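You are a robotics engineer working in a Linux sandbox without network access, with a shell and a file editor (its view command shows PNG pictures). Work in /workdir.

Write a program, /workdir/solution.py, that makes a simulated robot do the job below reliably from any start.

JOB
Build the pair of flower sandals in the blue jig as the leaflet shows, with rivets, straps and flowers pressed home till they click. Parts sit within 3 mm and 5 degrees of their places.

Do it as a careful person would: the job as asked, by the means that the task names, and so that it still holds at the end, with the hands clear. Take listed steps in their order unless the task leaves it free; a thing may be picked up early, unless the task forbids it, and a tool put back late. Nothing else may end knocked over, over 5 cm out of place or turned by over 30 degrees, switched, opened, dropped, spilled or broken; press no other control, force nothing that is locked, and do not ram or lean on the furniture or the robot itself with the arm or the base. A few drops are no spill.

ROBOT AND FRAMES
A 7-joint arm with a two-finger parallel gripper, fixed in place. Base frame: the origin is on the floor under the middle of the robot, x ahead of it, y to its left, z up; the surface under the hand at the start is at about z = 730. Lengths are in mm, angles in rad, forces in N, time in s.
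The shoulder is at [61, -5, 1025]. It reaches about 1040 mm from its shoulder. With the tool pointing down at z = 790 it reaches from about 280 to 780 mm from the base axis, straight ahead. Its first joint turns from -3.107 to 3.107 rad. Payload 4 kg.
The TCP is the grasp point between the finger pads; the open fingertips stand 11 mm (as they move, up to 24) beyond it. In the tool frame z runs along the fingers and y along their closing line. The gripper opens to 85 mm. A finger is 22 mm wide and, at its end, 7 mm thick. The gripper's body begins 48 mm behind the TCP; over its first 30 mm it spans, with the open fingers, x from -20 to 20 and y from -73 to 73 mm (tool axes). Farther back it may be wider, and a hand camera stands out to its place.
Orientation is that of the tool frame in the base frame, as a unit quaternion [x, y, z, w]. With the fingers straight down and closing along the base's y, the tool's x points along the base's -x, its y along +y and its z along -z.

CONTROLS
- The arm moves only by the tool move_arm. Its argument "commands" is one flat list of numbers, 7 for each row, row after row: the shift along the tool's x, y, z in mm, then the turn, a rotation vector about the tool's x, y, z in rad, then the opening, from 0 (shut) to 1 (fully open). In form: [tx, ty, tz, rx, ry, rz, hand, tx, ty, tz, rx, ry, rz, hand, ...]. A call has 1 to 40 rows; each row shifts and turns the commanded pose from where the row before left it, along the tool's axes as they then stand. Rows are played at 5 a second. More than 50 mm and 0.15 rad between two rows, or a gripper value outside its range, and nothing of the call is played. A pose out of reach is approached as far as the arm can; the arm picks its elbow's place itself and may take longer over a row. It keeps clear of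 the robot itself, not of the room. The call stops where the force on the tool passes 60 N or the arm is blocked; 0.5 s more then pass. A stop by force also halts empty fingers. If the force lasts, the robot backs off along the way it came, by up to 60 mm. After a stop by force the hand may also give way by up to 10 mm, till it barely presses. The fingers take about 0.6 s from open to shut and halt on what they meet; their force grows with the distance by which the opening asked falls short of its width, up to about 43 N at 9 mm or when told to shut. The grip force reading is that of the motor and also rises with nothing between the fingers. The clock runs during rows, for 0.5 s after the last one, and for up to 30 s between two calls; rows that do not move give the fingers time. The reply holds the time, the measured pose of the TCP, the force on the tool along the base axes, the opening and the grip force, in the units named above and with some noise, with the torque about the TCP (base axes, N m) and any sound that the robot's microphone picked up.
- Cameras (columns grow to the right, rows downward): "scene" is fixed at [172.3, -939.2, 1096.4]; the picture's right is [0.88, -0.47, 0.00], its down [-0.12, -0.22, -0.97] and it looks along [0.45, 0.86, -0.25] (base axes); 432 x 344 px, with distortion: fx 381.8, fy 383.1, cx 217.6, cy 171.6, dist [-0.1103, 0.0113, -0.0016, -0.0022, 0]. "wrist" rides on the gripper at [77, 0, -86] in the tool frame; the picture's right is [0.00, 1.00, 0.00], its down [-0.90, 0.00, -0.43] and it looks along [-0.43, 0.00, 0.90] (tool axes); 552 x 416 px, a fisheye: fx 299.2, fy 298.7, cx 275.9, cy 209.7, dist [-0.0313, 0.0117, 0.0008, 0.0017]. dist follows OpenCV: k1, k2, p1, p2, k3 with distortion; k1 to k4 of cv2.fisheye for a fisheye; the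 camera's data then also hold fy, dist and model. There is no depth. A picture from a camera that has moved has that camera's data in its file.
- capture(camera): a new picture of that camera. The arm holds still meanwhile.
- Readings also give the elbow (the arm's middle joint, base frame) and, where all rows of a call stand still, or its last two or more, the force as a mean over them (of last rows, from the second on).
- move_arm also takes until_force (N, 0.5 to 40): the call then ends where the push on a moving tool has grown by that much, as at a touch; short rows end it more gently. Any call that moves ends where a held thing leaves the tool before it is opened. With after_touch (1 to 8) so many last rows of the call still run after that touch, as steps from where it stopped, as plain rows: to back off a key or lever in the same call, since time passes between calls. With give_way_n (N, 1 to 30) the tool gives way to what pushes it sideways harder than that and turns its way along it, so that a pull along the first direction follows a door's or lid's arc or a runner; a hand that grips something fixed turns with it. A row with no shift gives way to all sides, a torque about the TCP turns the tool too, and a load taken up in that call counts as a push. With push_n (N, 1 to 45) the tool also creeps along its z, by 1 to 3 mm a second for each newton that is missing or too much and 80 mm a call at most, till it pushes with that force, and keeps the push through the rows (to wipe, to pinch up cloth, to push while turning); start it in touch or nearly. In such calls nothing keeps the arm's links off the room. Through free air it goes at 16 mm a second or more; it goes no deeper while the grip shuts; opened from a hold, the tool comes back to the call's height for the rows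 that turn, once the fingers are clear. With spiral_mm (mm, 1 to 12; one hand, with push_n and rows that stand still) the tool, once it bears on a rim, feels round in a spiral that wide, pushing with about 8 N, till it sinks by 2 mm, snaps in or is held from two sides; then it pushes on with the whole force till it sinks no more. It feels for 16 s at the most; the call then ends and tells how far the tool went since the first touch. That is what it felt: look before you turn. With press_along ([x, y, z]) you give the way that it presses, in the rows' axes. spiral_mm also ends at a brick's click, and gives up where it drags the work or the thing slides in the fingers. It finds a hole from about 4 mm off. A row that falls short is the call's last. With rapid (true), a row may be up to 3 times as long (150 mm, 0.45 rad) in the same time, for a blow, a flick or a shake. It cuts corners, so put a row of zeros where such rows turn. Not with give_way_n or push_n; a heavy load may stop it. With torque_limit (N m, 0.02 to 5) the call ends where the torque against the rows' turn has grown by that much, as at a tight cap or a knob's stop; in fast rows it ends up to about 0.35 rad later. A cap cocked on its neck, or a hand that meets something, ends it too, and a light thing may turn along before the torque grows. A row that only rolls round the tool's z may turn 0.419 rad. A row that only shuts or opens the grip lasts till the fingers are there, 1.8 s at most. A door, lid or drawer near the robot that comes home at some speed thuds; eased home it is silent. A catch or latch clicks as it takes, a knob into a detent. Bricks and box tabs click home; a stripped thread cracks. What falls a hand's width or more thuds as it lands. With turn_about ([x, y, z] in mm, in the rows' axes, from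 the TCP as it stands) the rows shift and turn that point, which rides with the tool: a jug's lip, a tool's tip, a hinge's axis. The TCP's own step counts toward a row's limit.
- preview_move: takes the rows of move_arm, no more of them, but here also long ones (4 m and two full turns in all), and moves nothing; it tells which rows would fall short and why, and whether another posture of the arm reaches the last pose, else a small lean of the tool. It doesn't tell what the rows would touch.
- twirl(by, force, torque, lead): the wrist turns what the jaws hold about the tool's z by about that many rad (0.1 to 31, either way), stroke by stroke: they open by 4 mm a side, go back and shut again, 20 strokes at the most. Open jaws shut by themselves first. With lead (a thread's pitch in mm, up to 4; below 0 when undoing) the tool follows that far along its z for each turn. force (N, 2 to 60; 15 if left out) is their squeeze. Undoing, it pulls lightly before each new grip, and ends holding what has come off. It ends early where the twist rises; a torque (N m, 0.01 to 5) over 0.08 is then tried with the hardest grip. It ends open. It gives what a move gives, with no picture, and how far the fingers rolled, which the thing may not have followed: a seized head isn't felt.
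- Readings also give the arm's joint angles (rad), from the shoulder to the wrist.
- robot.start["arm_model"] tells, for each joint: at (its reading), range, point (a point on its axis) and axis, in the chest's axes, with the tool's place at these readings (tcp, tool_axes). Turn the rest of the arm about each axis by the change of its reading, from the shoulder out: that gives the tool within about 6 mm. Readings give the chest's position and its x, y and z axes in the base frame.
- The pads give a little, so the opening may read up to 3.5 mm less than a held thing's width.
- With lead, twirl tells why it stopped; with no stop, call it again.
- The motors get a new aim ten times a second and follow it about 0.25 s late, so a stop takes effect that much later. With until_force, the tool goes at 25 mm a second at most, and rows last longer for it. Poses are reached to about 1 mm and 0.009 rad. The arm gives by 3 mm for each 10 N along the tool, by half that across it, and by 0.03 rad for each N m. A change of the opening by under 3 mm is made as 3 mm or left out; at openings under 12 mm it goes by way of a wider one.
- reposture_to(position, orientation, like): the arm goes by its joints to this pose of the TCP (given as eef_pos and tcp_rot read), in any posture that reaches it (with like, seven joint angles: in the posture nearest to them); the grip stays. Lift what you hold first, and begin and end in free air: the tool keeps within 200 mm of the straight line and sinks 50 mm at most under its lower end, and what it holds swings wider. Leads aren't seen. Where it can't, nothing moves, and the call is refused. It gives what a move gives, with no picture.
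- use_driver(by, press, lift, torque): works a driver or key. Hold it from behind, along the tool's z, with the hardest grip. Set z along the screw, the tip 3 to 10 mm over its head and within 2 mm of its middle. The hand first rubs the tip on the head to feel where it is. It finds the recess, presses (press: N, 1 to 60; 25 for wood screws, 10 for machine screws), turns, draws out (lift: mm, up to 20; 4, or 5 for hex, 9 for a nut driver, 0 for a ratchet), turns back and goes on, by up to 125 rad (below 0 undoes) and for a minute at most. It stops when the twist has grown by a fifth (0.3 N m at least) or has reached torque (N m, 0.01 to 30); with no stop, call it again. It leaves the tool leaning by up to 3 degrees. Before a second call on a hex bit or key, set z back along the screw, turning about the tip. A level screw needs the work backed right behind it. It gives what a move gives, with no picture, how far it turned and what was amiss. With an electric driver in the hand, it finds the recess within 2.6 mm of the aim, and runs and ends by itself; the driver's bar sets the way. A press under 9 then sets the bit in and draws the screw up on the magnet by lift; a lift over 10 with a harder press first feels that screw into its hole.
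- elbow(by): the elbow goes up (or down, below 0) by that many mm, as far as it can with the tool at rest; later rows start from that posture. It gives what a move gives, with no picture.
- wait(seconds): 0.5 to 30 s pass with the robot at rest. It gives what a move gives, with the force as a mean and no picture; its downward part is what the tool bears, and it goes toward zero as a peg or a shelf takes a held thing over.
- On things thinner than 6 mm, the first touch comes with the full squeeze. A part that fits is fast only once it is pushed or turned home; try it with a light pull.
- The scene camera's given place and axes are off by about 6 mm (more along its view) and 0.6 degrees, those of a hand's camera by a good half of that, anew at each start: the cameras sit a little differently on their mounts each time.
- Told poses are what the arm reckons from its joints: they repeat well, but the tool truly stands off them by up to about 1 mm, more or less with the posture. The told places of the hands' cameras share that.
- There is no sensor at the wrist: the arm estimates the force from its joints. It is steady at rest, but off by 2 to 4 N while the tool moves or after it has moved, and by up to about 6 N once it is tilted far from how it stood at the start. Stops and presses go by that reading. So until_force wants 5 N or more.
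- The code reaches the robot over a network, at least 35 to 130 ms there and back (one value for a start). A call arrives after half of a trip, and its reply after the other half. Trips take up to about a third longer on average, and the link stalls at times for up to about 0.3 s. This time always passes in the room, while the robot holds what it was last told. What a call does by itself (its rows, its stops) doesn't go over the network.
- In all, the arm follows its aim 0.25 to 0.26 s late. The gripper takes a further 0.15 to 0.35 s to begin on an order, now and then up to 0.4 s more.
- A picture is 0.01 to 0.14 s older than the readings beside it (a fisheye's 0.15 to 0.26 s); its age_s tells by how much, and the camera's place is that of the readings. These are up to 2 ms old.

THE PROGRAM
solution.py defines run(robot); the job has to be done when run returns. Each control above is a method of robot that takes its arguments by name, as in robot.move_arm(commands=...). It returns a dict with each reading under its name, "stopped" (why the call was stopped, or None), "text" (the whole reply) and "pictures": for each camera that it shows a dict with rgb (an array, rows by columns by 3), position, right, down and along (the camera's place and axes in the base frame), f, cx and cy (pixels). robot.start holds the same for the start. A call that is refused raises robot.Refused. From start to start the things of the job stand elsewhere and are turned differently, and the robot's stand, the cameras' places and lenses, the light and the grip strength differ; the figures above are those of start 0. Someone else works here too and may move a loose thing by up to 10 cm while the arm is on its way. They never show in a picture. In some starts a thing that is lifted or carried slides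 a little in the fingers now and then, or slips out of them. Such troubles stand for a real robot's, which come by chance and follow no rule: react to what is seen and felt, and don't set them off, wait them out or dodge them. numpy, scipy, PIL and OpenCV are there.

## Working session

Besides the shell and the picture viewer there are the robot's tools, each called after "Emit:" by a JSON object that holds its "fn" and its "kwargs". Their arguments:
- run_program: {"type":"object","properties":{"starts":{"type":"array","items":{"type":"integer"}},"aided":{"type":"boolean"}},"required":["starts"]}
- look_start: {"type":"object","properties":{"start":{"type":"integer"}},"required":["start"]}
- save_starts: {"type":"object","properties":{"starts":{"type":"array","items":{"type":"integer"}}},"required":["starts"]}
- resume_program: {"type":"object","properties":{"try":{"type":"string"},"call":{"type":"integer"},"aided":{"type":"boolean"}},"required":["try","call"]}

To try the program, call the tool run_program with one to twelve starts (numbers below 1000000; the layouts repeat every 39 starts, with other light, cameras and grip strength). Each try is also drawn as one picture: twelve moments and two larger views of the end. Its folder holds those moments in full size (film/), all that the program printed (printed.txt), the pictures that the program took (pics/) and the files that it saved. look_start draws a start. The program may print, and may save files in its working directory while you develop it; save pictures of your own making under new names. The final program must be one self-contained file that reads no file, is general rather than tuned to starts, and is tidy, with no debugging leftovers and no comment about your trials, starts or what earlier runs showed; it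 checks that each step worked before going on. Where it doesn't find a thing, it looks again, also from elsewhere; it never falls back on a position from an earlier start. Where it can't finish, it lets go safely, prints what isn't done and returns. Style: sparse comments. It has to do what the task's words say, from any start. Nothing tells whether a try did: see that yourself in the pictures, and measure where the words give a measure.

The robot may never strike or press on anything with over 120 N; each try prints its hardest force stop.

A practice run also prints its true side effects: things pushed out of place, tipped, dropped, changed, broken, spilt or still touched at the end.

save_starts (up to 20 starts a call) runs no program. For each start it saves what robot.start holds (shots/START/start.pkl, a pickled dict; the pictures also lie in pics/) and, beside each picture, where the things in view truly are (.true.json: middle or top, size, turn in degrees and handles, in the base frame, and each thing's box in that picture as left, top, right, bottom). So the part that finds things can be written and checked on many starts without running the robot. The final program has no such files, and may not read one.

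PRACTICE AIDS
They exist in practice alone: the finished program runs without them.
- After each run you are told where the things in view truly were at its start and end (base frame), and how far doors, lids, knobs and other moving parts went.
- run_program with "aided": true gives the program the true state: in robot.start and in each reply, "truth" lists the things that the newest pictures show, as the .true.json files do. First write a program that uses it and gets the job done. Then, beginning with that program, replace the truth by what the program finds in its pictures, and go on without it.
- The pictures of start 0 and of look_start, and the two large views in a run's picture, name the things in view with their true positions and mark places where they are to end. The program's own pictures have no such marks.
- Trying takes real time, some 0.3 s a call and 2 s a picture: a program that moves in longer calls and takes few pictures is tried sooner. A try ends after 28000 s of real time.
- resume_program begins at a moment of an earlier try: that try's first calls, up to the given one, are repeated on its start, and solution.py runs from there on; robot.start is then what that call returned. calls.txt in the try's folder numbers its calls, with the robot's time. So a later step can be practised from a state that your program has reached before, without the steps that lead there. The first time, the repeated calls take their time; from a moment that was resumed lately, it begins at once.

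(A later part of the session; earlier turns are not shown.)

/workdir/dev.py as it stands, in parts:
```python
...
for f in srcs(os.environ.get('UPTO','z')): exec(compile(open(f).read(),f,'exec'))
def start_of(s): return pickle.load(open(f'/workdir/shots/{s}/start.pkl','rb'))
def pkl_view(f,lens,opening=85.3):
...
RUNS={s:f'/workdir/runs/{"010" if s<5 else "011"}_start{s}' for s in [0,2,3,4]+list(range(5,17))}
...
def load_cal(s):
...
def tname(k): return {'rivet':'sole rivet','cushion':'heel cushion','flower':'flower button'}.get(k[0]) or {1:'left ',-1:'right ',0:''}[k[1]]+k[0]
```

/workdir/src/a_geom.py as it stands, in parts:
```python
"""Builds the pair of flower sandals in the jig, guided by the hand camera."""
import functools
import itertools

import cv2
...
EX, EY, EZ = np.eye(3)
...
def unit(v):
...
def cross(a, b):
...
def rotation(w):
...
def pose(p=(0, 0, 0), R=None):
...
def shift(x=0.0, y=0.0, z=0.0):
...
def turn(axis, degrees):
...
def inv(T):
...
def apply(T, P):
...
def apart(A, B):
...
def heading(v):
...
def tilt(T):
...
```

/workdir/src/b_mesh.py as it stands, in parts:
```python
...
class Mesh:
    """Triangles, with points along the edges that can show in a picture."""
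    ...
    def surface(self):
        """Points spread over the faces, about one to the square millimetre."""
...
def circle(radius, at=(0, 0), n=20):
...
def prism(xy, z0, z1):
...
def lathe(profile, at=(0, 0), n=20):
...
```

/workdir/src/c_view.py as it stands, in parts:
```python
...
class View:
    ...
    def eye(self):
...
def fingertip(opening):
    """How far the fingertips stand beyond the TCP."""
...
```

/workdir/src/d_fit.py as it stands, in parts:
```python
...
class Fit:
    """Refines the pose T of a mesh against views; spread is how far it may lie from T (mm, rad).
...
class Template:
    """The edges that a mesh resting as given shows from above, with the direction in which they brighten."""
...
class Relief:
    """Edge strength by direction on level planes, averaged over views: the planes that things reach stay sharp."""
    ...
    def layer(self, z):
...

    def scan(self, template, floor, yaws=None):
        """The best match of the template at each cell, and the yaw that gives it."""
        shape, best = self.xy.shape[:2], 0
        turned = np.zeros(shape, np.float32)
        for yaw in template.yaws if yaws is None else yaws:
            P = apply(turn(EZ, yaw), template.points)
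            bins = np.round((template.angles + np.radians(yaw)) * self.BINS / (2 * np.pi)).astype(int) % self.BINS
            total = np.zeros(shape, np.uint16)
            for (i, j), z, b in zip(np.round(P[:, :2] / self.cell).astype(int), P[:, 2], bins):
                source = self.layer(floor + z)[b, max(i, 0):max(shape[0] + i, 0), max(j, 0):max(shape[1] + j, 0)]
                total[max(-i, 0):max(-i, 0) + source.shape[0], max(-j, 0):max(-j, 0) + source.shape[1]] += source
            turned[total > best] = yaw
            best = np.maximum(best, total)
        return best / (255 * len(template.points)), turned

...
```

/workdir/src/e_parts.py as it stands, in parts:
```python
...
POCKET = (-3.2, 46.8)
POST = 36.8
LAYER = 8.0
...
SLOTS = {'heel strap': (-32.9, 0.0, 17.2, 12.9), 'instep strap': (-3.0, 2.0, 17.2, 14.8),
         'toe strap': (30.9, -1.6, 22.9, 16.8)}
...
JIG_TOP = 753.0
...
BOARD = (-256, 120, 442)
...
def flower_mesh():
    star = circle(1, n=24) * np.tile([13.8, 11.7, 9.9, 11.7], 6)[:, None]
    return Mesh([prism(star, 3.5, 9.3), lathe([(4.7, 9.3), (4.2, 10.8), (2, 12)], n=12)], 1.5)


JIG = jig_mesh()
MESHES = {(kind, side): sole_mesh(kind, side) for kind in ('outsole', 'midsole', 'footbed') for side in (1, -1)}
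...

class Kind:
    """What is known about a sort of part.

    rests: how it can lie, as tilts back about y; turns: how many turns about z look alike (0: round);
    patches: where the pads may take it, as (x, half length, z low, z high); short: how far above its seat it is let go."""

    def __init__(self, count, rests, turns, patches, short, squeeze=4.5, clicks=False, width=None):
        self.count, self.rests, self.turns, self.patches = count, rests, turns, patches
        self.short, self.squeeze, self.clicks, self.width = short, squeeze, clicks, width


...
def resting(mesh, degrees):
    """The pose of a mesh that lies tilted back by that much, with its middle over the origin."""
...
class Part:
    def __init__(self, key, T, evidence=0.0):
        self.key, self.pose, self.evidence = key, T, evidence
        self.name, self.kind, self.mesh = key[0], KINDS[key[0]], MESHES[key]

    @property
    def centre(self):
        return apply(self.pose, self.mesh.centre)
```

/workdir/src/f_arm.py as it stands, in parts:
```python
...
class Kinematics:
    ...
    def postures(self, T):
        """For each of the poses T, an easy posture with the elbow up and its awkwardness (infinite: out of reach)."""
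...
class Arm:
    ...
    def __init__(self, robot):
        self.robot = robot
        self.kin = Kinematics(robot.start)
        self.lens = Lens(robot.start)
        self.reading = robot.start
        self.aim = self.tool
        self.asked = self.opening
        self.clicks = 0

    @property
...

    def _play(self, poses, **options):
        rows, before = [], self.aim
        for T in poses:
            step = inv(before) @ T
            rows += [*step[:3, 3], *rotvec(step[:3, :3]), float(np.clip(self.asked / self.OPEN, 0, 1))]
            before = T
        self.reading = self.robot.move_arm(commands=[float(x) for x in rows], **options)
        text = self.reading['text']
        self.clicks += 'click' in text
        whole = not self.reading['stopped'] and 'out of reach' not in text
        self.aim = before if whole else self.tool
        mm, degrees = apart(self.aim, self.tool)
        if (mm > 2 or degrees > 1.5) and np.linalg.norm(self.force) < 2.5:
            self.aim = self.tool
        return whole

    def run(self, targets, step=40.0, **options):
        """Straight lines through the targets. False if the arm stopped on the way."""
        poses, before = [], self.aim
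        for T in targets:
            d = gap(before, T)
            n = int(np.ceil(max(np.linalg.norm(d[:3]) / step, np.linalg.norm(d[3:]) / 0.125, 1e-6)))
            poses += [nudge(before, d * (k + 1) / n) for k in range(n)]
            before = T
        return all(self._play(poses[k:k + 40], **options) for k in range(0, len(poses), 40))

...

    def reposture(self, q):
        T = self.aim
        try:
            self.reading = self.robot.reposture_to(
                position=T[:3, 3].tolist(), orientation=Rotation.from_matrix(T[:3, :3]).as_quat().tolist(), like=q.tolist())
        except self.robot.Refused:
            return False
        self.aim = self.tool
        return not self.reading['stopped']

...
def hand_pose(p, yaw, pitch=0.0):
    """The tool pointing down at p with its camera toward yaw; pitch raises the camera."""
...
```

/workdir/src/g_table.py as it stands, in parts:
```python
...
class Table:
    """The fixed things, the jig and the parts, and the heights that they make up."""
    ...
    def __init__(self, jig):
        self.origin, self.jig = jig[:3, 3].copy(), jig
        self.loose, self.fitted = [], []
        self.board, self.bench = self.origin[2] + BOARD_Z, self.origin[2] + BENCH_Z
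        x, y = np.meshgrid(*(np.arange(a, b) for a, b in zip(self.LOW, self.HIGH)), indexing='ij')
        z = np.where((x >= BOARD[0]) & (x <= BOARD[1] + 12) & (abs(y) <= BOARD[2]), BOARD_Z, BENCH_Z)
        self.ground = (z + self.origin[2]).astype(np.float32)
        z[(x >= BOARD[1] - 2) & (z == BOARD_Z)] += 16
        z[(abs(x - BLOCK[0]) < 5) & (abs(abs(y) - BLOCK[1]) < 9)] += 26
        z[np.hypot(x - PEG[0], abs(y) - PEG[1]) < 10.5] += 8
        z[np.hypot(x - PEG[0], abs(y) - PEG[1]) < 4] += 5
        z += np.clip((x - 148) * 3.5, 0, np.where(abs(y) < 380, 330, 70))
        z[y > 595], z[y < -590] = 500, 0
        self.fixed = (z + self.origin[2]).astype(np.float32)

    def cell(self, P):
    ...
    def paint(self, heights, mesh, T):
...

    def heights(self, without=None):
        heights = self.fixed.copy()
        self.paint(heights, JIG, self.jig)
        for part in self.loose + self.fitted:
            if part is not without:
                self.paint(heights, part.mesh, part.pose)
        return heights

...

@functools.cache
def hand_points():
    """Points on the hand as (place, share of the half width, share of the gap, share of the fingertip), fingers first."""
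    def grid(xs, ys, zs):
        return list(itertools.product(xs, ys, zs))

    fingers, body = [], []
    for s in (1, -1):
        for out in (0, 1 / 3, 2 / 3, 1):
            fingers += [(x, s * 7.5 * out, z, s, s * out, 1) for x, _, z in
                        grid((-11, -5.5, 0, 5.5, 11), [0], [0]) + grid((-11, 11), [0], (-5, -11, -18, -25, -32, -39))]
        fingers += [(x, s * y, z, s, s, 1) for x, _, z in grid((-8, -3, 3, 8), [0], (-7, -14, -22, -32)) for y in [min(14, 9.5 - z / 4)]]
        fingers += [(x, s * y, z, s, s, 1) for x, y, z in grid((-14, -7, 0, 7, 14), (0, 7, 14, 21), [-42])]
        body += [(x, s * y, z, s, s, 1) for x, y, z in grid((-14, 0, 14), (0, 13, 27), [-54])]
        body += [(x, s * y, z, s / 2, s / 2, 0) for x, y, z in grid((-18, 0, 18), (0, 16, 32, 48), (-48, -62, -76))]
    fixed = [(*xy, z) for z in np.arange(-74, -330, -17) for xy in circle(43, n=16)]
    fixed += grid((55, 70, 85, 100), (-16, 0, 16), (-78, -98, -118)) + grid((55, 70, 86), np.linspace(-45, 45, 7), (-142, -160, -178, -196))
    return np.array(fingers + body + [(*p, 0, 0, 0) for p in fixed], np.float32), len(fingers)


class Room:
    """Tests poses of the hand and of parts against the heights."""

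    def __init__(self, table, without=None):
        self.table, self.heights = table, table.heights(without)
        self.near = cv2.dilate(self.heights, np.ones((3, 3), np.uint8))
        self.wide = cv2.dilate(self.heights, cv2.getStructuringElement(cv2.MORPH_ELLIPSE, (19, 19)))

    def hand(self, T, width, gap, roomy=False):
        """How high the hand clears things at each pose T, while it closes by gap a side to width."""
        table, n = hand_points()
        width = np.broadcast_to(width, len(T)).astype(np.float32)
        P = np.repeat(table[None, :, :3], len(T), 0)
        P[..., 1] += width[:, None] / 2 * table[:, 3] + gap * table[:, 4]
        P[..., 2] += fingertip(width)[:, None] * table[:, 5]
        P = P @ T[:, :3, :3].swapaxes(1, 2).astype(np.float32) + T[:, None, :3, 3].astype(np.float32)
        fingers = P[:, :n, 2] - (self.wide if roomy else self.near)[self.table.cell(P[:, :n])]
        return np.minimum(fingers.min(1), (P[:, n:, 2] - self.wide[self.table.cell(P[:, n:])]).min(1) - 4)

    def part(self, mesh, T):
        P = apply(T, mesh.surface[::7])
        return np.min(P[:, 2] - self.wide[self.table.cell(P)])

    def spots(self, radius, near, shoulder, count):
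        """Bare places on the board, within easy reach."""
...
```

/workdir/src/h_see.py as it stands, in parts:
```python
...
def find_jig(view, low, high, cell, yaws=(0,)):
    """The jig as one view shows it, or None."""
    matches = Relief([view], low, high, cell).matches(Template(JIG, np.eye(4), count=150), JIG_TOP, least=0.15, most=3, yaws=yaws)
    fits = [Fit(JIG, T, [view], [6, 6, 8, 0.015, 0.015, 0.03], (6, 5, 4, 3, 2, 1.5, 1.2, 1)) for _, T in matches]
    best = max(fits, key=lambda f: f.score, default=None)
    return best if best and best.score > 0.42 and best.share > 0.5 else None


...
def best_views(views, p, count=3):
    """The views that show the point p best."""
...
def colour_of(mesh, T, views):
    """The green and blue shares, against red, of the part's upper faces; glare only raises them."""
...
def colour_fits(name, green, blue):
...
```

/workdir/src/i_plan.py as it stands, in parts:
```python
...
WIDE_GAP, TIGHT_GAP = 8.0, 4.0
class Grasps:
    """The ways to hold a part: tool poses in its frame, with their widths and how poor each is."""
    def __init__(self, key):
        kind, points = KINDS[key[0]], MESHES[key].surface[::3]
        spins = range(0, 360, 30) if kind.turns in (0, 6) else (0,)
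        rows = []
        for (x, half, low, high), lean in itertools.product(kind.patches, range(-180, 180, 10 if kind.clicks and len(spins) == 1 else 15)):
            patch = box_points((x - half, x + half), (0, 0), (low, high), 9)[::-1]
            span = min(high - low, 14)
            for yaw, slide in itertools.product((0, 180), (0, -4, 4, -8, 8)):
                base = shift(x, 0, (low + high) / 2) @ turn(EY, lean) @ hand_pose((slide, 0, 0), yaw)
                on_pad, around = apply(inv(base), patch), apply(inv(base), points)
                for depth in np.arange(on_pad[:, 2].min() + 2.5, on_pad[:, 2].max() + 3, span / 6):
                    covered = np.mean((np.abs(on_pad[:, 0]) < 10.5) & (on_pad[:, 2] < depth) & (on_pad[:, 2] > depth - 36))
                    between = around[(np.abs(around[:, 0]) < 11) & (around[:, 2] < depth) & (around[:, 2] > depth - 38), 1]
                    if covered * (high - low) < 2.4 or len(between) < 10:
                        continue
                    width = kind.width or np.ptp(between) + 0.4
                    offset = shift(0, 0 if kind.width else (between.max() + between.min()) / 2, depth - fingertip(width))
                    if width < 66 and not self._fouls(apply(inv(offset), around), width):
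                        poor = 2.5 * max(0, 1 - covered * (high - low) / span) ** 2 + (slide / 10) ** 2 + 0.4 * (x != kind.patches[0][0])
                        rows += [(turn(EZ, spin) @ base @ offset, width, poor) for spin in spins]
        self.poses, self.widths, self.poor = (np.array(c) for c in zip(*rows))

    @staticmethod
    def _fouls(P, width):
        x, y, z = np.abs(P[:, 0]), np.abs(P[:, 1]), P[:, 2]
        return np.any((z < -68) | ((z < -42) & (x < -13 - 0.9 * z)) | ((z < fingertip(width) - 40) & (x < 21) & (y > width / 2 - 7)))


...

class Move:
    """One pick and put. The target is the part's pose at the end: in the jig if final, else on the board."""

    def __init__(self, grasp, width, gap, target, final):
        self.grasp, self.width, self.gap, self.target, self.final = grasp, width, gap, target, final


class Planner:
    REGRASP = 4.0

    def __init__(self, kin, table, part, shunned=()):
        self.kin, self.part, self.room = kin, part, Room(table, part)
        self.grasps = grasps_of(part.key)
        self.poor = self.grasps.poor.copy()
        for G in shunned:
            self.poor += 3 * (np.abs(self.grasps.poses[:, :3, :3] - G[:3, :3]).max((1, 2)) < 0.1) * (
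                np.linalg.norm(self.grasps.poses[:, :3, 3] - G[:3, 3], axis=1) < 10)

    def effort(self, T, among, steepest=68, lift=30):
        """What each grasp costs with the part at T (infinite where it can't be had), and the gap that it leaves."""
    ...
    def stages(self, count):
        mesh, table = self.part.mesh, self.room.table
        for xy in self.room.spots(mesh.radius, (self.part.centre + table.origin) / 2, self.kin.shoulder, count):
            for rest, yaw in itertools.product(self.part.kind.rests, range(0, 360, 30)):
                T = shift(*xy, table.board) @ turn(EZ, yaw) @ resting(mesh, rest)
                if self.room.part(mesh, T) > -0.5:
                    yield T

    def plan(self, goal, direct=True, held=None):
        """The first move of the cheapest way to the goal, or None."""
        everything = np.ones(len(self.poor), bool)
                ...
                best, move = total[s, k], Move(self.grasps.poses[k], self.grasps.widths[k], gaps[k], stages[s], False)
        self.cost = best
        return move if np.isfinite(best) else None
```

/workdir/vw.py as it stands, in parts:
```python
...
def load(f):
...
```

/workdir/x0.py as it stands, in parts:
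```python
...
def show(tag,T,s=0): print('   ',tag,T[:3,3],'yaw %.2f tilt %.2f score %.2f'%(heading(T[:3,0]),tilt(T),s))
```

```bash
cd /workdir && python3 - <<'E'
import re
p='src/e_parts.py'; s=open(p).read()
s=s.replace("""    return Mesh([prism(star, 3.5, 9.3), lathe([(4.7, 9.3), (4.2, 10.8), (2, 12)], n=12)], 1.5)""",
"""    hub, heart = prism(circle(4.5, n=12), 0, 3.5), lathe([(4.7, 9.3), (4.2, 10.8), (2, 12)], n=12)
    return Mesh([hub, prism(star, 3.5, 9.3), heart], 1.5)""")
s=s[:s.index('class Kind:')]+'''@dataclasses.dataclass
class Kind:
    """What is known about a sort of part."""
    count: int
    patches: list           # where the pads may take it: x, half length, z low, z high
    entry: float            # the height over its seat at which it meets the work
    presses: list           # where the fingertips press it home: x, y, z, opening
    short: float = 1.5      # the height over its seat at which it is let go
    rests: tuple = (0,)     # how it can lie: degrees tilted back about y
    turns: int = 1          # how many turns about z look alike; 0 if round
    squeeze: float = 4.5
    clicks: bool = True
    width: float = None


SOLE_PATCHES = [(-12, 6, 0, 8), (-28, 6, 0, 8), (27, 6, 0, 8)]
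SOLE_PRESSES = [(0, 0, LAYER, 0)]
KINDS = {
    'outsole': Kind(1, SOLE_PATCHES, 4.3, SOLE_PRESSES, 3, squeeze=3.5, clicks=False),
    'midsole': Kind(1, SOLE_PATCHES, 24, SOLE_PRESSES, squeeze=3.5, clicks=False),
    'footbed': Kind(1, SOLE_PATCHES, 16, SOLE_PRESSES, squeeze=5, clicks=False),
    'cushion': Kind(2, [(0, 1, 0, 4)], 8, [(0, 0, 4, 14)], 1.8, turns=0, squeeze=3.5, clicks=False, width=29),
    'rivet': Kind(4, [(0, 1, 0, 6.5)], 4, [(0, 0, 8, 0)], turns=0, width=15.9),
    'heel strap': Kind(2, [(0, 5.5, 6, 36)], 8, [(-2, 0, 39.5, 28.5), (-1, 15, 39.5, 0), (-1, -15, 39.5, 0)],
                       rests=(50,), squeeze=5.5, width=38.6),
    'instep strap': Kind(2, [(0, 6.5, 0, 18)], 8, [(0, 0, 46.3, 0)], rests=(86, -86, 0), turns=2, width=37.6),
    'toe strap': Kind(2, [(0, 7, 0, 15)], 8, [(0, 0, 37.5, 0)], rests=(86, -86, 0), turns=2, width=49.1),
    'flower': Kind(2, [(0, 1, 3.5, 9.3)], 4.1, [(0, 0, 12, 0)], turns=6, width=24.8)}


def grounded(mesh, T):
    """The mesh turned as in T, with its middle over the origin and its lowest point at that level."""
    return shift(*-apply(T, mesh.centre)[:2], -apply(T, mesh.V)[:, 2].min()) @ T


class Part:
    def __init__(self, key, T, score=0.0, evidence=0.0):
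        self.key, self.pose, self.score, self.evidence = key, T, score, evidence
        self.name, self.kind, self.mesh = key[0], KINDS[key[0]], MESHES[key]
        self.inspected = False

    @property
    def centre(self):
        return apply(self.pose, self.mesh.centre)

    def turned(self, w):
        """Its pose after the turn w about its middle."""
        return shift(*self.centre) @ pose(R=rotation(w)) @ shift(*-self.centre) @ self.pose

    def to_rest(self):
        """The least turn that lays it in one of the ways that it can lie."""
        up = max((self.pose[:3, :3] @ turn(EY, rest)[:3, 2] for rest in self.kind.rests), key=lambda v: v[2])
        return unit(cross(up, EZ) + 1e-9 * EX) * np.arccos(np.clip(up[2], -1, 1))
'''
open(p,'w').write(s)

p='src/a_geom.py'; s=open(p).read()
s=s.replace("import functools\nimport itertools\n","import dataclasses\nimport functools\nimport itertools\n")
open(p,'w').write(s)

p='src/f_arm.py'; s=open(p).read()
s=s.replace("        self.clicks = 0\n","        self.snapped = False\n")
s=s.replace("""        self.clicks += 'click' in text
""","""        if 'snap' in text or 'pop' in text:
            self.snapped = text.rfind('snap') > text.rfind('pop')
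""")
s=s.replace("""        self.aim = before if whole else self.tool
""","""        self.aim = before if whole and 'push_n' not in options else self.tool
""")
s=s.replace("np.linalg.norm(d[3:]) / 0.125","np.linalg.norm(d[3:]) / 0.145").replace("step=40.0","step=48.0")
s=s.replace("""    def _play(self""","""    @property
    def pinching(self):
        return float(self.reading['gripper_force']) > 4

    def _play(self""")
s=s.replace("""    def reposture(self, q):
        T = self.aim
""","""    def rise(self, height, step=25.0):
        return self.run([shift(z=height) @ self.aim], step)

    def reposture(self, T, q):
""")
open(p,'w').write(s)

p='src/d_fit.py'; s=open(p).read()
s=s[:s.index('    def scan(self')]+'''    def _scan(self, template, floor, box, yaws):
        """The best match of the template at each cell of the box, and the yaw that gives it."""
        start, stop = np.array([(b.start, b.stop) for b in box]).T
        best, turned = 0, np.zeros(stop - start, np.float32)
        for yaw in yaws:
            P = apply(turn(EZ, yaw), template.points)
            bins = np.round((template.angles + np.radians(yaw)) * self.BINS / (2 * np.pi)).astype(int) % self.BINS
            steps = np.round(P[:, :2] / self.cell).astype(int)
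            total = np.zeros(stop - start, np.uint16)
            for (i, j), (k, m), z, b in zip((start + steps).tolist(), (stop + steps).tolist(), P[:, 2], bins):
                source = self.layer(floor + z)[b, max(i, 0):max(k, 0), max(j, 0):max(m, 0)]
                i, j = max(-i, 0), max(-j, 0)
                total[i:i + source.shape[0], j:j + source.shape[1]] += source
            turned[total > best] = yaw
            best = np.maximum(best, total)
        return best / (255 * len(template.points)), turned

    def matches(self, template, floor, allowed, least, most, yaws=None):
        """The best separate matches among the allowed cells, as (strength, pose)."""
        if not allowed.any():
            return []
        box = ndimage.find_objects(allowed.astype(np.uint8))[0]
        strength, turned = self._scan(template, floor, box, template.yaws if yaws is None else yaws)
        strength *= allowed[box]
        size = int(0.6 * template.mesh.radius / self.cell) * 2 + 1
        peaks = np.argwhere((strength >= ndimage.maximum_filter(strength, size)) & (strength > least))
        peaks = sorted(map(tuple, peaks), key=lambda p: -strength[p])[:most]
        return [(strength[p], shift(*self.xy[box][p], floor) @ turn(EZ, turned[p]) @ template.rest) for p in peaks]
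'''
open(p,'w').write(s)

p='src/h_see.py'; s=open(p).read()
s=s.replace("""    matches = Relief([view], low, high, cell).matches(Template(JIG, np.eye(4), count=150), JIG_TOP, least=0.15, most=3, yaws=yaws)
""","""    relief = Relief([view], low, high, cell)
    matches = relief.matches(Template(JIG, np.eye(4), count=150), JIG_TOP, np.ones(relief.xy.shape[:2], bool), 0.15, 3, yaws)
""")
s=s[:s.index('@functools.cache\ndef templates')]+'''@functools.cache
def templates(key, thorough):
    """The part as it usually lies or, if thorough, in all other ways."""
    mesh, kind = MESHES[key], KINDS[key[0]]
    if not thorough:
        tilts = [(rest, 0) for rest in kind.rests if rest >= 0]
        tilts += {'heel strap': [(0, 0)], 'flower': [(55, 0), (55, 30)]}.get(key[0], [])
    elif key[1]:
        tilts = [(14, spin) for spin in (0, 90, 180, 270)] + [(28, 90), (28, 270)]
    else:
        tilts = [(back, spin) for back in range(0, 181, 22) for spin in
                 np.linspace(0, 360 / (kind.turns or 360), int(14 * np.sin(np.radians(back)) / (kind.turns or 99)) + 1, endpoint=False)]
    return [Template(mesh, grounded(mesh, turn(EY, -back) @ turn(EZ, spin)), 360 if back else 360 / (kind.turns or 360),
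                     100 if key[1] else 60) for back, spin in tilts]


def judge(key, T, views, spread, sigmas=(3, 2, 1.5, 1.2), screens=()):
    """The part fitted from T; its evidence is the length of outline found beyond what chance gives."""
    mesh = MESHES[key]
    fit = Fit(mesh, T, views, spread, sigmas, screens=screens)
    likely = fit.share > 0.35 and colour_fits(key[0], *colour_of(mesh, fit.pose, views))
    return Part(key, fit.pose, fit.score * likely, (fit.score - 0.35) * fit.length)


def refit(table, part, views):
    """The loose part as close views show it, or None if it isn't there."""
    screens = table.screens(part.centre, part)
    starts = [(part.pose, (3, 2, 1.5, 1.2, 1, 1)), (part.pose, (7, 5, 3, 2, 1.5, 1.2, 1, 1))]
    if not table.lies_flat(part):
        starts += [(part.turned(0.17 * axis), (5, 4, 3, 2, 1.5, 1.2, 1, 1)) for axis in (EX, -EX, EY, -EY)]
    spread = [4, 4, 3, 0.15, 0.15, 0.15]
    seen = max((judge(part.key, T, views, spread, sigmas, screens) for T, sigmas in starts), key=lambda p: p.score)
    if table.lies_flat(seen):
        level = judge(part.key, seen.turned(seen.to_rest()), views, [2, 2, 2, 0.002, 0.002, 0.05], (2, 1.5, 1.2, 1), screens)
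        seen = level if level.score > seen.score - 0.03 else seen
    return seen if seen.score > 0.5 else None


def detect(table, views, low, high, keys, thorough):
    """The parts of the given kinds that the views show between two corners, apart from those already known."""
    low, high = np.maximum(low, table.origin[:2] + (-275, -580)), np.minimum(high, table.origin[:2] + (140, 580))
    if np.any(high - low < 10):
        return []
    relief = Relief(views, low - 70, high + 70)
    inside = np.all((relief.xy >= low) & (relief.xy <= high), axis=2)
    taken = cv2.dilate(table.heights(table.ground), np.ones((3, 3), np.uint8))
    under = taken[table.cell(relief.xy)]
    on_board = np.abs(under - table.board) < 1
    floors = [(table.board, on_board), (table.board - 5, ndimage.minimum_filter(under, 9) < table.board - 1)]
    floors += [(z, np.abs(under - z - 1.5) < 3.6) for z in (table.board + LAYER, *(table.origin[2] + LAYER * np.arange(4)))]
    candidates = []
    for key in keys:
        kind = KINDS[key[0]]
        matches = [match for template in templates(key, thorough)
                   for floor, allowed in floors + [(table.board + 8, on_board)] * (key[0] == 'cushion')
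                   for match in relief.matches(template, floor, allowed & inside, 0.4, 2 if thorough else 2 * kind.count + 2)]
        spread = [4, 4, 4, 0.2, 0.2, 0.2] if thorough else [4, 4, 3, 0.1, 0.1, 0.2] if kind.turns else [4, 4, 2, 0.03, 0.03, 0.01]
        for _, T in sorted(matches, key=lambda m: -m[0])[:40 if thorough else 6 * kind.count + 4]:
            candidates.append(judge(key, T, best_views(views, apply(T, MESHES[key].centre)), spread))
    found = []
    for part in sorted(candidates, key=lambda p: -p.evidence):
        P = apply(part.pose, part.mesh.surface)
        if part.score > 0.48 and np.mean(P[:, 2] < taken[table.cell(P)] - 3) < 0.2:
            found.append(part)
            for d in ((0, 0, 4), (2, 0, 4), (-2, 0, 4), (0, 2, 4), (0, -2, 4)):
                table.paint(taken, part.mesh, shift(*d) @ part.pose)
    return found


def take_stock(table, views, low, high, wanted=None):
    """Forgets the loose parts that the views show to be gone, and adds the missing ones that they show."""
    for part in list(table.loose):
        near = best_views(views, part.centre)
        if near and np.all((part.centre[:2] > low) & (part.centre[:2] < high)):
            fit = Fit(part.mesh, part.pose, near, [2, 2, 2, 0.05, 0.05, 0.05], (2, 1.5), screens=table.screens(part.centre, part))
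            if fit.share > 0.6 and fit.score < 0.45:
                table.loose.remove(part)
    for thorough in (False, True):
        keys = [key for key in MESHES if table.missing(key) and (not thorough or key == wanted)]
        for part in detect(table, views, low, high, keys, thorough) if keys else []:
            if table.missing(part.key) and not table.mistaken(part):
                table.loose.insert(0 if part.key == wanted and part.score > 0.6 else len(table.loose), part)
'''
open(p,'w').write(s)

p='src/g_table.py'; s=open(p).read()
a=s.index('    def heights(self'); b=s.index('@functools.cache\ndef hand_points')
s=s[:a]+'''    def heights(self, base, without=None):
        heights = base.copy()
        self.paint(heights, JIG, self.jig)
        for part in self.loose + self.fitted:
            if part is not without:
                self.paint(heights, part.mesh, part.pose)
        return heights

    def even_under(self, P):
        levels = self.ground[self.cell(P[:, None] + 2 * np.vstack([np.eye(3)[:2], -np.eye(3)[:2]]))]
        return np.ptp(levels) < 1

    def lies_flat(self, part):
        return self.even_under(apply(part.pose, part.mesh.V)) and np.linalg.norm(part.to_rest()) < 0.12

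    def screens(self, place, without=None):
        """The parts that may hide something at the place."""
        return [(p.mesh, p.pose) for p in self.loose + self.fitted
                if p is not without and np.linalg.norm(p.centre - place) < p.mesh.radius + 70]

    def move_jig(self, jig):
        for part in self.fitted:
            part.pose = jig @ inv(self.jig) @ part.pose
        self.jig = jig

    def missing(self, key):
        return sum(p.key == key for p in self.loose + self.fitted) < KINDS[key[0]].count

    def mistaken(self, part):
        return sum(p.key == part.key and np.linalg.norm(p.centre - part.centre) < 6 for p in self.mistakes) > 1


'''+s[b:]
s=s.replace("self.loose, self.fitted = [], []","self.loose, self.fitted, self.mistakes = [], [], []")
s=s.replace("table.heights(without)","table.heights(table.fixed, without)")
s=s.replace("""        P = apply(T, mesh.surface[::7])
        return np.min(P[:, 2] - self.wide[self.table.cell(P)])
""","""        \"\"\"How high a part clears things at each pose T.\"\"\"
        P = mesh.surface[::len(mesh.surface) // 400 + 1] @ T[..., :3, :3].swapaxes(-1, -2) + T[..., None, :3, 3]
        return np.min(P[..., 2] - self.wide[self.table.cell(P)], -1)
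""")
open(p,'w').write(s)

p='src/i_plan.py'; s=open(p).read()
s=s.replace("resting(mesh, rest)","grounded(mesh, turn(EY, -rest))").replace("def plan(self, goal, direct=True, held=None):","def plan(self, goal, direct=True):")
a=s.index('class Move:'); b=s.index('class Planner:')
s=s[:a]+'''@dataclasses.dataclass
class Move:
    """One pick and put. The target is the part's pose at the end: in the jig if final, else on the board."""
    grasp: np.ndarray
    width: float
    gap: float
    target: np.ndarray
    final: bool = False
    rough: bool = False


def spans(Q, cells, shape):
    """The least and greatest y of the points between the pads, for each place of the fingertips on a 2 mm grid."""
    ends = []
    for sign in (-1, 1):
        most = np.full(shape, -999.0)
        np.maximum.at(most, tuple(cells.T), sign * Q[:, 1])
        ends.append(sign * np.maximum.accumulate(ndimage.maximum_filter1d(most, 11, axis=0), axis=1))
    return ends


def pinches(Q):
    """Where the pads can close on the points Q, given in the tool's axes: rows of x, y, depth, width and cost."""
    origin = Q[:, [0, 2]].min(0) - (16, 4)
    cells = ((Q[:, [0, 2]] - origin) / 2).astype(int)
    shape = cells.max(0) + (8, 3)
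    x, depth = np.meshgrid(*(o + 2 * np.arange(n) + d for o, n, d in zip(origin, shape, (1, 2))), indexing='ij')
    whole, left, right = (spans(Q[m], cells[m], shape) for m in (slice(None), Q[:, 1] < 0, Q[:, 1] >= 0))
    rows = []
    for (low, high), allowed, extra in ((whole, True, 0), *((wall, right[0] - left[1] > 25, 3) for wall in (left, right))):
        width = high - low
        change = ndimage.maximum_filter(width, (5, 3)) - ndimage.minimum_filter(width, (5, 3))
        good = allowed & (width > 2.5) & (width < 72) & (change < 6) & (depth < origin[1] + 40)
        cost = extra + change / 4 + width / 15 + (x / 20) ** 2 + np.maximum(0, 1 - (depth - origin[1] - 4) / 20)
        rows.append(np.stack([x, (low + high) / 2, depth, width, cost], -1)[good])
    return np.vstack(rows)


'''+s[b:]
s=s.replace("        self.cost = best\n","")
s+='''
    def holds(self):
        """Ways to take the part however it lies, the best for each way of the hand: (cost, grasp, width)."""
        part = self.part
        P = apply(part.pose, part.mesh.surface[::len(part.mesh.surface) // 4000 + 1])
        facing, found = heading(part.centre - self.kin.shoulder), []
        for yaw, pitch in itertools.product(range(0, 360, 15), (-30, -15, 0, 10, 20, 32, 45, 58)):
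            base = hand_pose(part.centre, facing + yaw, pitch)
            Q = apply(inv(base), P)
            rows = pinches(Q)
            rows = rows[np.argsort(rows[:, 4])[:400]]
            if not len(rows):
                continue
            tools = np.array([base @ shift(x, y, depth - fingertip(width)) for x, y, depth, width, _ in rows])
            cost = rows[:, 4] + (pitch / 45) ** 2 + np.maximum(self.kin.postures(tools)[1], self.kin.postures(shift(z=30) @ tools)[1])
            index = np.flatnonzero(np.isfinite(cost))
            index = index[self.room.hand(tools[index], rows[index, 3], TIGHT_GAP) > 0.7]
            for k in sorted(index, key=cost.__getitem__)[:1]:
                G = inv(part.pose) @ tools[k]
                if not Grasps.fouls(apply(inv(tools[k]), P), max(rows[k, 3], 40)):
                    found.append((cost[k] + 2 * sum(apart(G, S)[1] < 25 for S in self.shunned), G, rows[k, 3]))
        return sorted(found, key=lambda hold: hold[0])[:30]

    def set_aside(self, holds):
        """The cheapest move onto the bare board with one of the holds, which leaves the part as level as may be."""
        part, table = self.part, self.room.table
        w, targets, costs = part.to_rest(), [], []
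        for xy in self.room.spots(part.mesh.radius, (part.centre + table.origin) / 2, self.kin.shoulder, 3):
            for share, yaw in itertools.product((1, 0.8, 0.6, 0.4, 0), range(0, 360, 30)):
                targets.append(shift(*xy, table.board) @ grounded(part.mesh, turn(EZ, yaw) @ part.turned(share * w)))
                costs.append(((1 - share) * np.linalg.norm(w) / 0.5) ** 2 - min(self.room.part(part.mesh, targets[-1]), 0))
        best, move = np.inf, None
        for cost, G, width in holds if targets else []:
            tools = np.array(targets) @ G
            drop = np.maximum(0, 0.7 - self.room.hand(tools, width, TIGHT_GAP))
            tools[:, 2, 3] += drop
            total = cost + np.array(costs) + drop / 4 + 3 * (1 + tools[:, 2, 2]) + self.kin.postures(tools)[1]
            k = total.argmin()
            if total[k] < best:
                best, move = total[k], Move(G, width, TIGHT_GAP, shift(z=drop[k]) @ targets[k], rough=True)
        self.cost = best
        return move

    def ease(self, P):
        """How handy a place is for a part made of the points P."""
        table = self.room.table
        reach = np.linalg.norm(P[:, :2].mean(0) - self.kin.shoulder[:2])
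        return (min(self.free[table.cell(P)].min(), 20) / 8 + table.even_under(P)
                - max(0, reach - 600) / 40 - max(0, 380 - reach) / 30)

    @functools.cached_property
    def free(self):
        """The distance to the nearest thing that stands on the bench."""
        return cv2.distanceTransform((self.room.heights - self.room.table.ground < 1).astype(np.uint8), cv2.DIST_L2, 5)

    def drag(self):
        """A pose of the shut fingertips on the part and a way to draw it to a handier place, or None."""
        part, table = self.part, self.room.table
        P = apply(part.pose, part.mesh.surface[::len(part.mesh.surface) // 600 + 1])
        sunk, near = np.min(P[:, 2] - table.ground[table.cell(P)]), self.free[table.cell(P)].min()
        ways = []
        for way in map(bearing, range(0, 360, 15)):
            if np.min(P[:, 2] - table.ground[table.cell(P + 8 * way)]) > sunk - 2.5:
                for length in range(10, 150, 10):
                    there = P + length * way
                    if self.free[table.cell(there)].min() < min(near, 5) or there[:, 0].mean() < table.origin[0] + BOARD[0] + 30:
                        break
                    ways.append((self.ease(there) - self.ease(P) - length / 150, length * way))
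        top = apply(part.pose, part.mesh.V)
        points = (apply(part.pose, [(x, 0, LAYER) for x in (-54, -20, 0, 20, 56)]) if part.key[1]
                  else [top[top[:, 2] > top[:, 2].max() - 1].mean(0)])
        facing = heading(part.centre - self.kin.shoulder)
        tools, costs = map(np.array, zip(*[
            (hand_pose(p, facing + yaw, pitch) @ shift(11 * np.sign(pitch) * (abs(pitch) > 10), 0, -fingertip(0)),
             (pitch / 30) ** 2 + np.linalg.norm(p - part.centre) / 60)
            for p in points for yaw in range(0, 360, 15) for pitch in (-30, -15, -8, 0, 8, 15, 25, 35, 45, 55)]))
        costs += self.kin.postures(shift(z=15) @ tools)[1]
        for gain, way in sorted(ways, key=lambda w: -w[0])[:40]:
            total = costs + self.kin.postures(shift(*way) @ tools)[1]
            for share in np.linspace(0, 1, 9):
                index = np.flatnonzero(np.isfinite(total))
                total[index[self.room.hand(shift(*share * way) @ tools[index], 0, 0) < 2]] = np.inf
            if gain > 0.2 and np.isfinite(total.min()):
                return tools[total.argmin()], way
        return None
'''
s=s.replace("self._fouls(","self.fouls(").replace("def _fouls(","def fouls(")
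s=s.replace("self.kin, self.part, self.room = kin, part, Room(table, part)","self.kin, self.part, self.room, self.shunned = kin, part, Room(table, part), shunned")
open(p,'w').write(s)
E
cat > t8.py <<'E'
from dev import *
import collections
for s in map(int,sys.argv[1:]):
    L,V,truth,J=load_cal(s); t=time.time(); c=J[:3,3]; tb=Table(J)
    take_stock(tb,V[5:],c[:2]-2000,c[:2]+2000); out=[]
    for k in MESHES:
        if tb.missing(k): out.append(f'thorough {k}'); take_stock(tb,V[5:],c[:2]-2000,c[:2]+2000,k)
    F=tb.loose
    for p in F:
        tr=[t for t in truth if np.linalg.norm(p.centre[:2]-t['centre'][:2])<8]
        if p.score<.62: out.append(f'weak {p.key} {p.score:.2f} {(p.centre-c).round()} {tilt(p.pose):.0f}')
        if tr and (tr[0]['name']!=tname(p.key) or abs(tilt(p.pose)-tr[0]['tilt'])>5): out.append(f'WRONG {p.key} {tilt(p.pose):.0f} {tr[0]["name"]} {tr[0]["tilt"]}')
    out+=[f'MISSING {k}' for k in MESHES if tb.missing(k)]
    print(s,'%.1fs'%(time.time()-t),out,flush=True); pickle.dump([(p.key,p.pose,p.score,p.evidence) for p in F],open(f'/tmp/f{s}.pkl','wb'))
E
export OMP_NUM_THREADS=1 OPENBLAS_NUM_THREADS=1; (python3 t8.py 0 2 3 4 5 6 7 8 > /tmp/p1.txt 2>&1 &  python3 t8.py 9 10 11 12 13 14 15 16 > /tmp/p2.txt 2>&1; wait); cat /tmp/p1.txt /tmp/p2.txt
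```

```text
0 8.3s ["WRONG ('footbed', 1) 3 left footbed 12", "weak ('rivet', 0) 0.56 [-179.  116.  -10.] 0", "weak ('rivet', 0) 0.51 [-185. -128.  -11.] 1"]
2 8.4s ["weak ('flower', 0) 0.60 [-260. -109.  -10.] 54"]
3 8.3s []
4 8.4s []
5 8.1s []
6 8.4s []
7 8.1s []
8 7.9s []
9 8.4s ["weak ('heel strap', 0) 0.55 [-120. -366.    2.] 4", "weak ('rivet', 0) 0.61 [-191.  107.  -11.] 0"]
10 8.2s []
11 7.8s []
12 8.4s []
13 8.3s []
14 31.1s ["thorough ('heel strap', 0)", "WRONG ('footbed', -1) 4 right footbed 11"]
15 7.7s ["weak ('flower', 0) 0.60 [-261. -147.  -12.] 51"]
16 7.7s []
```

```bash
cd /workdir && cat > t13.py <<'E'
from dev import *
def goal_of(key,side,J,n=0):
    name=key[0]; P=J@shift(POCKET[0],side*POCKET[1],0)
    if name in ('outsole','midsole','footbed'): return P@shift(z=8*['outsole','midsole','footbed'].index(name))
    if name=='cushion': return P@shift(-POST,0,24)
    if name=='rivet': return P@(shift(-POST,0,28) if n==0 else shift(POST,0,24))
    x,y,_,_=SLOTS['toe strap' if name=='flower' else name]
    return P@shift(x,side*y,16+33.4*(name=='flower'))
def d(T,kin): return 'pitch %.0f yaw %.0f'%(np.degrees(np.arcsin(T[2,0]) if abs(T[2,1])<.1 else np.arccos(-T[2,2])),(heading(T[:3,0])-heading(T[:3,3]-kin.shoulder)+180)%360-180)
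for s,name in ((0,'footbed'),(4,'footbed'),(7,'footbed'),(10,'footbed'),(14,'footbed'),(14,'rivet'),(2,'flower'),(15,'flower'),(15,'heel strap'),(16,'heel strap'),(14,'heel strap')):
    L,V,truth,J=load_cal(s); tb=Table(J); kin=Kinematics(pickle.load(open(RUNS[s]+'/start.pkl','rb')))
    tb.loose=[Part(*p) for p in pickle.load(open(f'/tmp/f{s}.pkl','rb'))]
    for p in [p for p in tb.loose if p.name==name]:
        pl=Planner(kin,tb,p); t=time.time()
        if np.isfinite(pl.effort(p.pose,np.ones(len(pl.poor),bool))[0]).any() and not (name=='flower' and tilt(p.pose)>20): continue
        h=pl.holds(); t1=time.time(); m=pl.set_aside(h); t2=time.time(); dr=pl.drag()
        print(s,p.key,p.centre.round(),'%.1f %.1f %.1f s'%(t1-t,t2-t1,time.time()-t2),len(h))
        if m: print('    hold %.1f total %.1f w %.0f'%(h[0][0],pl.cost,m.width),d(p.pose@m.grasp,kin),'tip',apply(m.grasp,(0,0,fingertip(m.width))).round(),'->',d(m.target@m.grasp,kin),m.target[:3,3].round(),'left %.0f'%np.degrees(np.linalg.norm(Part(p.key,m.target).to_rest())))
        if dr: print('    drag',d(dr[0],kin),apply(inv(p.pose)@dr[0],(0,0,24)).round(),dr[1].round())
E
python3 t13.py
```

```text
0 ('footbed', -1) [ 747. -456.  741.] 0.5 0.1 0.2 s 17
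    hold 5.1 total 5.6 w 60 pitch 32 yaw -47 tip [21. -3.  9.] -> pitch 32 yaw -103 [578. 216. 745.] left 6
    drag pitch 25 yaw 0 [ -2. -10.  13.] [-126.   34.    0.]
0 ('footbed', 1) [762. 460. 737.] 0.6 0.0 0.1 s 0
    drag pitch 35 yaw 31 [-24.  -8.  15.] [-92. -92.   0.]
4 ('footbed', 1) [651. 603. 742.] 0.5 0.1 0.2 s 16
    hold 5.3 total 6.2 w 64 pitch -30 yaw -148 tip [27.  0.  7.] -> pitch -30 yaw -87 [ 534. -123.  747.] left 8
    drag pitch 25 yaw 1 [18.  9. 13.] [-21. -77.   0.]
7 ('footbed', 1) [647. 675. 740.] 0.5 0.1 0.2 s 12
    hold 5.5 total 6.4 w 60 pitch 45 yaw 32 tip [27.  0.  9.] -> pitch 45 yaw 73 [538. 396. 744.] left 5
    drag pitch 35 yaw 16 [15.  7. 15.] [ -60. -104.    0.]
10 ('footbed', 1) [448. 614. 740.] 0.7 0.1 0.2 s 20
    hold 6.3 total 6.9 w 62 pitch 32 yaw 63 tip [37. -7.  8.] -> pitch 32 yaw 79 [ 489. -127.  744.] left 9
    drag pitch 8 yaw -0 [-0.  0.  8.] [-52. -30.   0.]
14 ('footbed', -1) [ 674. -451.  738.] 0.6 0.0 0.2 s 4
    hold 7.0 total 8.3 w 40 pitch 58 yaw 65 tip [53.  6. 11.] -> pitch 55 yaw -98 [ 498. -273.  739.] left 0
    drag pitch 15 yaw -0 [-7.  8. 11.] [-55.  95.   0.]
14 ('rivet', 0) [782.  26. 742.] 0.7 0.0 0.3 s 0
2 ('flower', 0) [ 310. -103.  743.] 0.9 0.2 0.0 s 30
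    hold 2.0 total 4.0 w 24 pitch -15 yaw 0 tip [-0.  1.  8.] -> pitch 36 yaw -55 [468. 226. 744.] left 32
15 ('flower', 0) [310. -92. 741.] 0.9 0.2 0.0 s 30
    hold 2.3 total 3.9 w 24 pitch -15 yaw 29 tip [-0.  1. 10.] -> pitch -45 yaw 105 [ 522. -303.  741.] left 20
15 ('heel strap', 0) [540. 487. 745.] 1.2 0.2 0.1 s 30
    hold 1.3 total 1.4 w 5 pitch -0 yaw 105 tip [ 2. 17. 35.] -> pitch 14 yaw 109 [492. 431. 744.] left 3
    drag pitch 0 yaw 0 [ 6. 17. 40.] [-45. -78.   0.]
16 ('heel strap', 0) [551. 393. 747.] 1.4 0.2 0.1 s 30
    hold 2.2 total 2.3 w 6 pitch 10 yaw 106 tip [ -0. -19.  40.] -> pitch 10 yaw 113 [509. 309. 743.] left 0
    drag pitch 0 yaw 0 [ 6.  0. 39.] [ 30. -52.   0.]
14 ('heel strap', 0) [ 524. -448.  743.] 1.3 0.2 0.1 s 30
    hold 1.4 total 1.7 w 9 pitch 0 yaw 75 tip [-4. 15. 32.] -> pitch 22 yaw 59 [ 521. -263.  745.] left 5
    drag pitch 0 yaw 1 [ 6. 19. 40.] [-68. -18.   0.]
```

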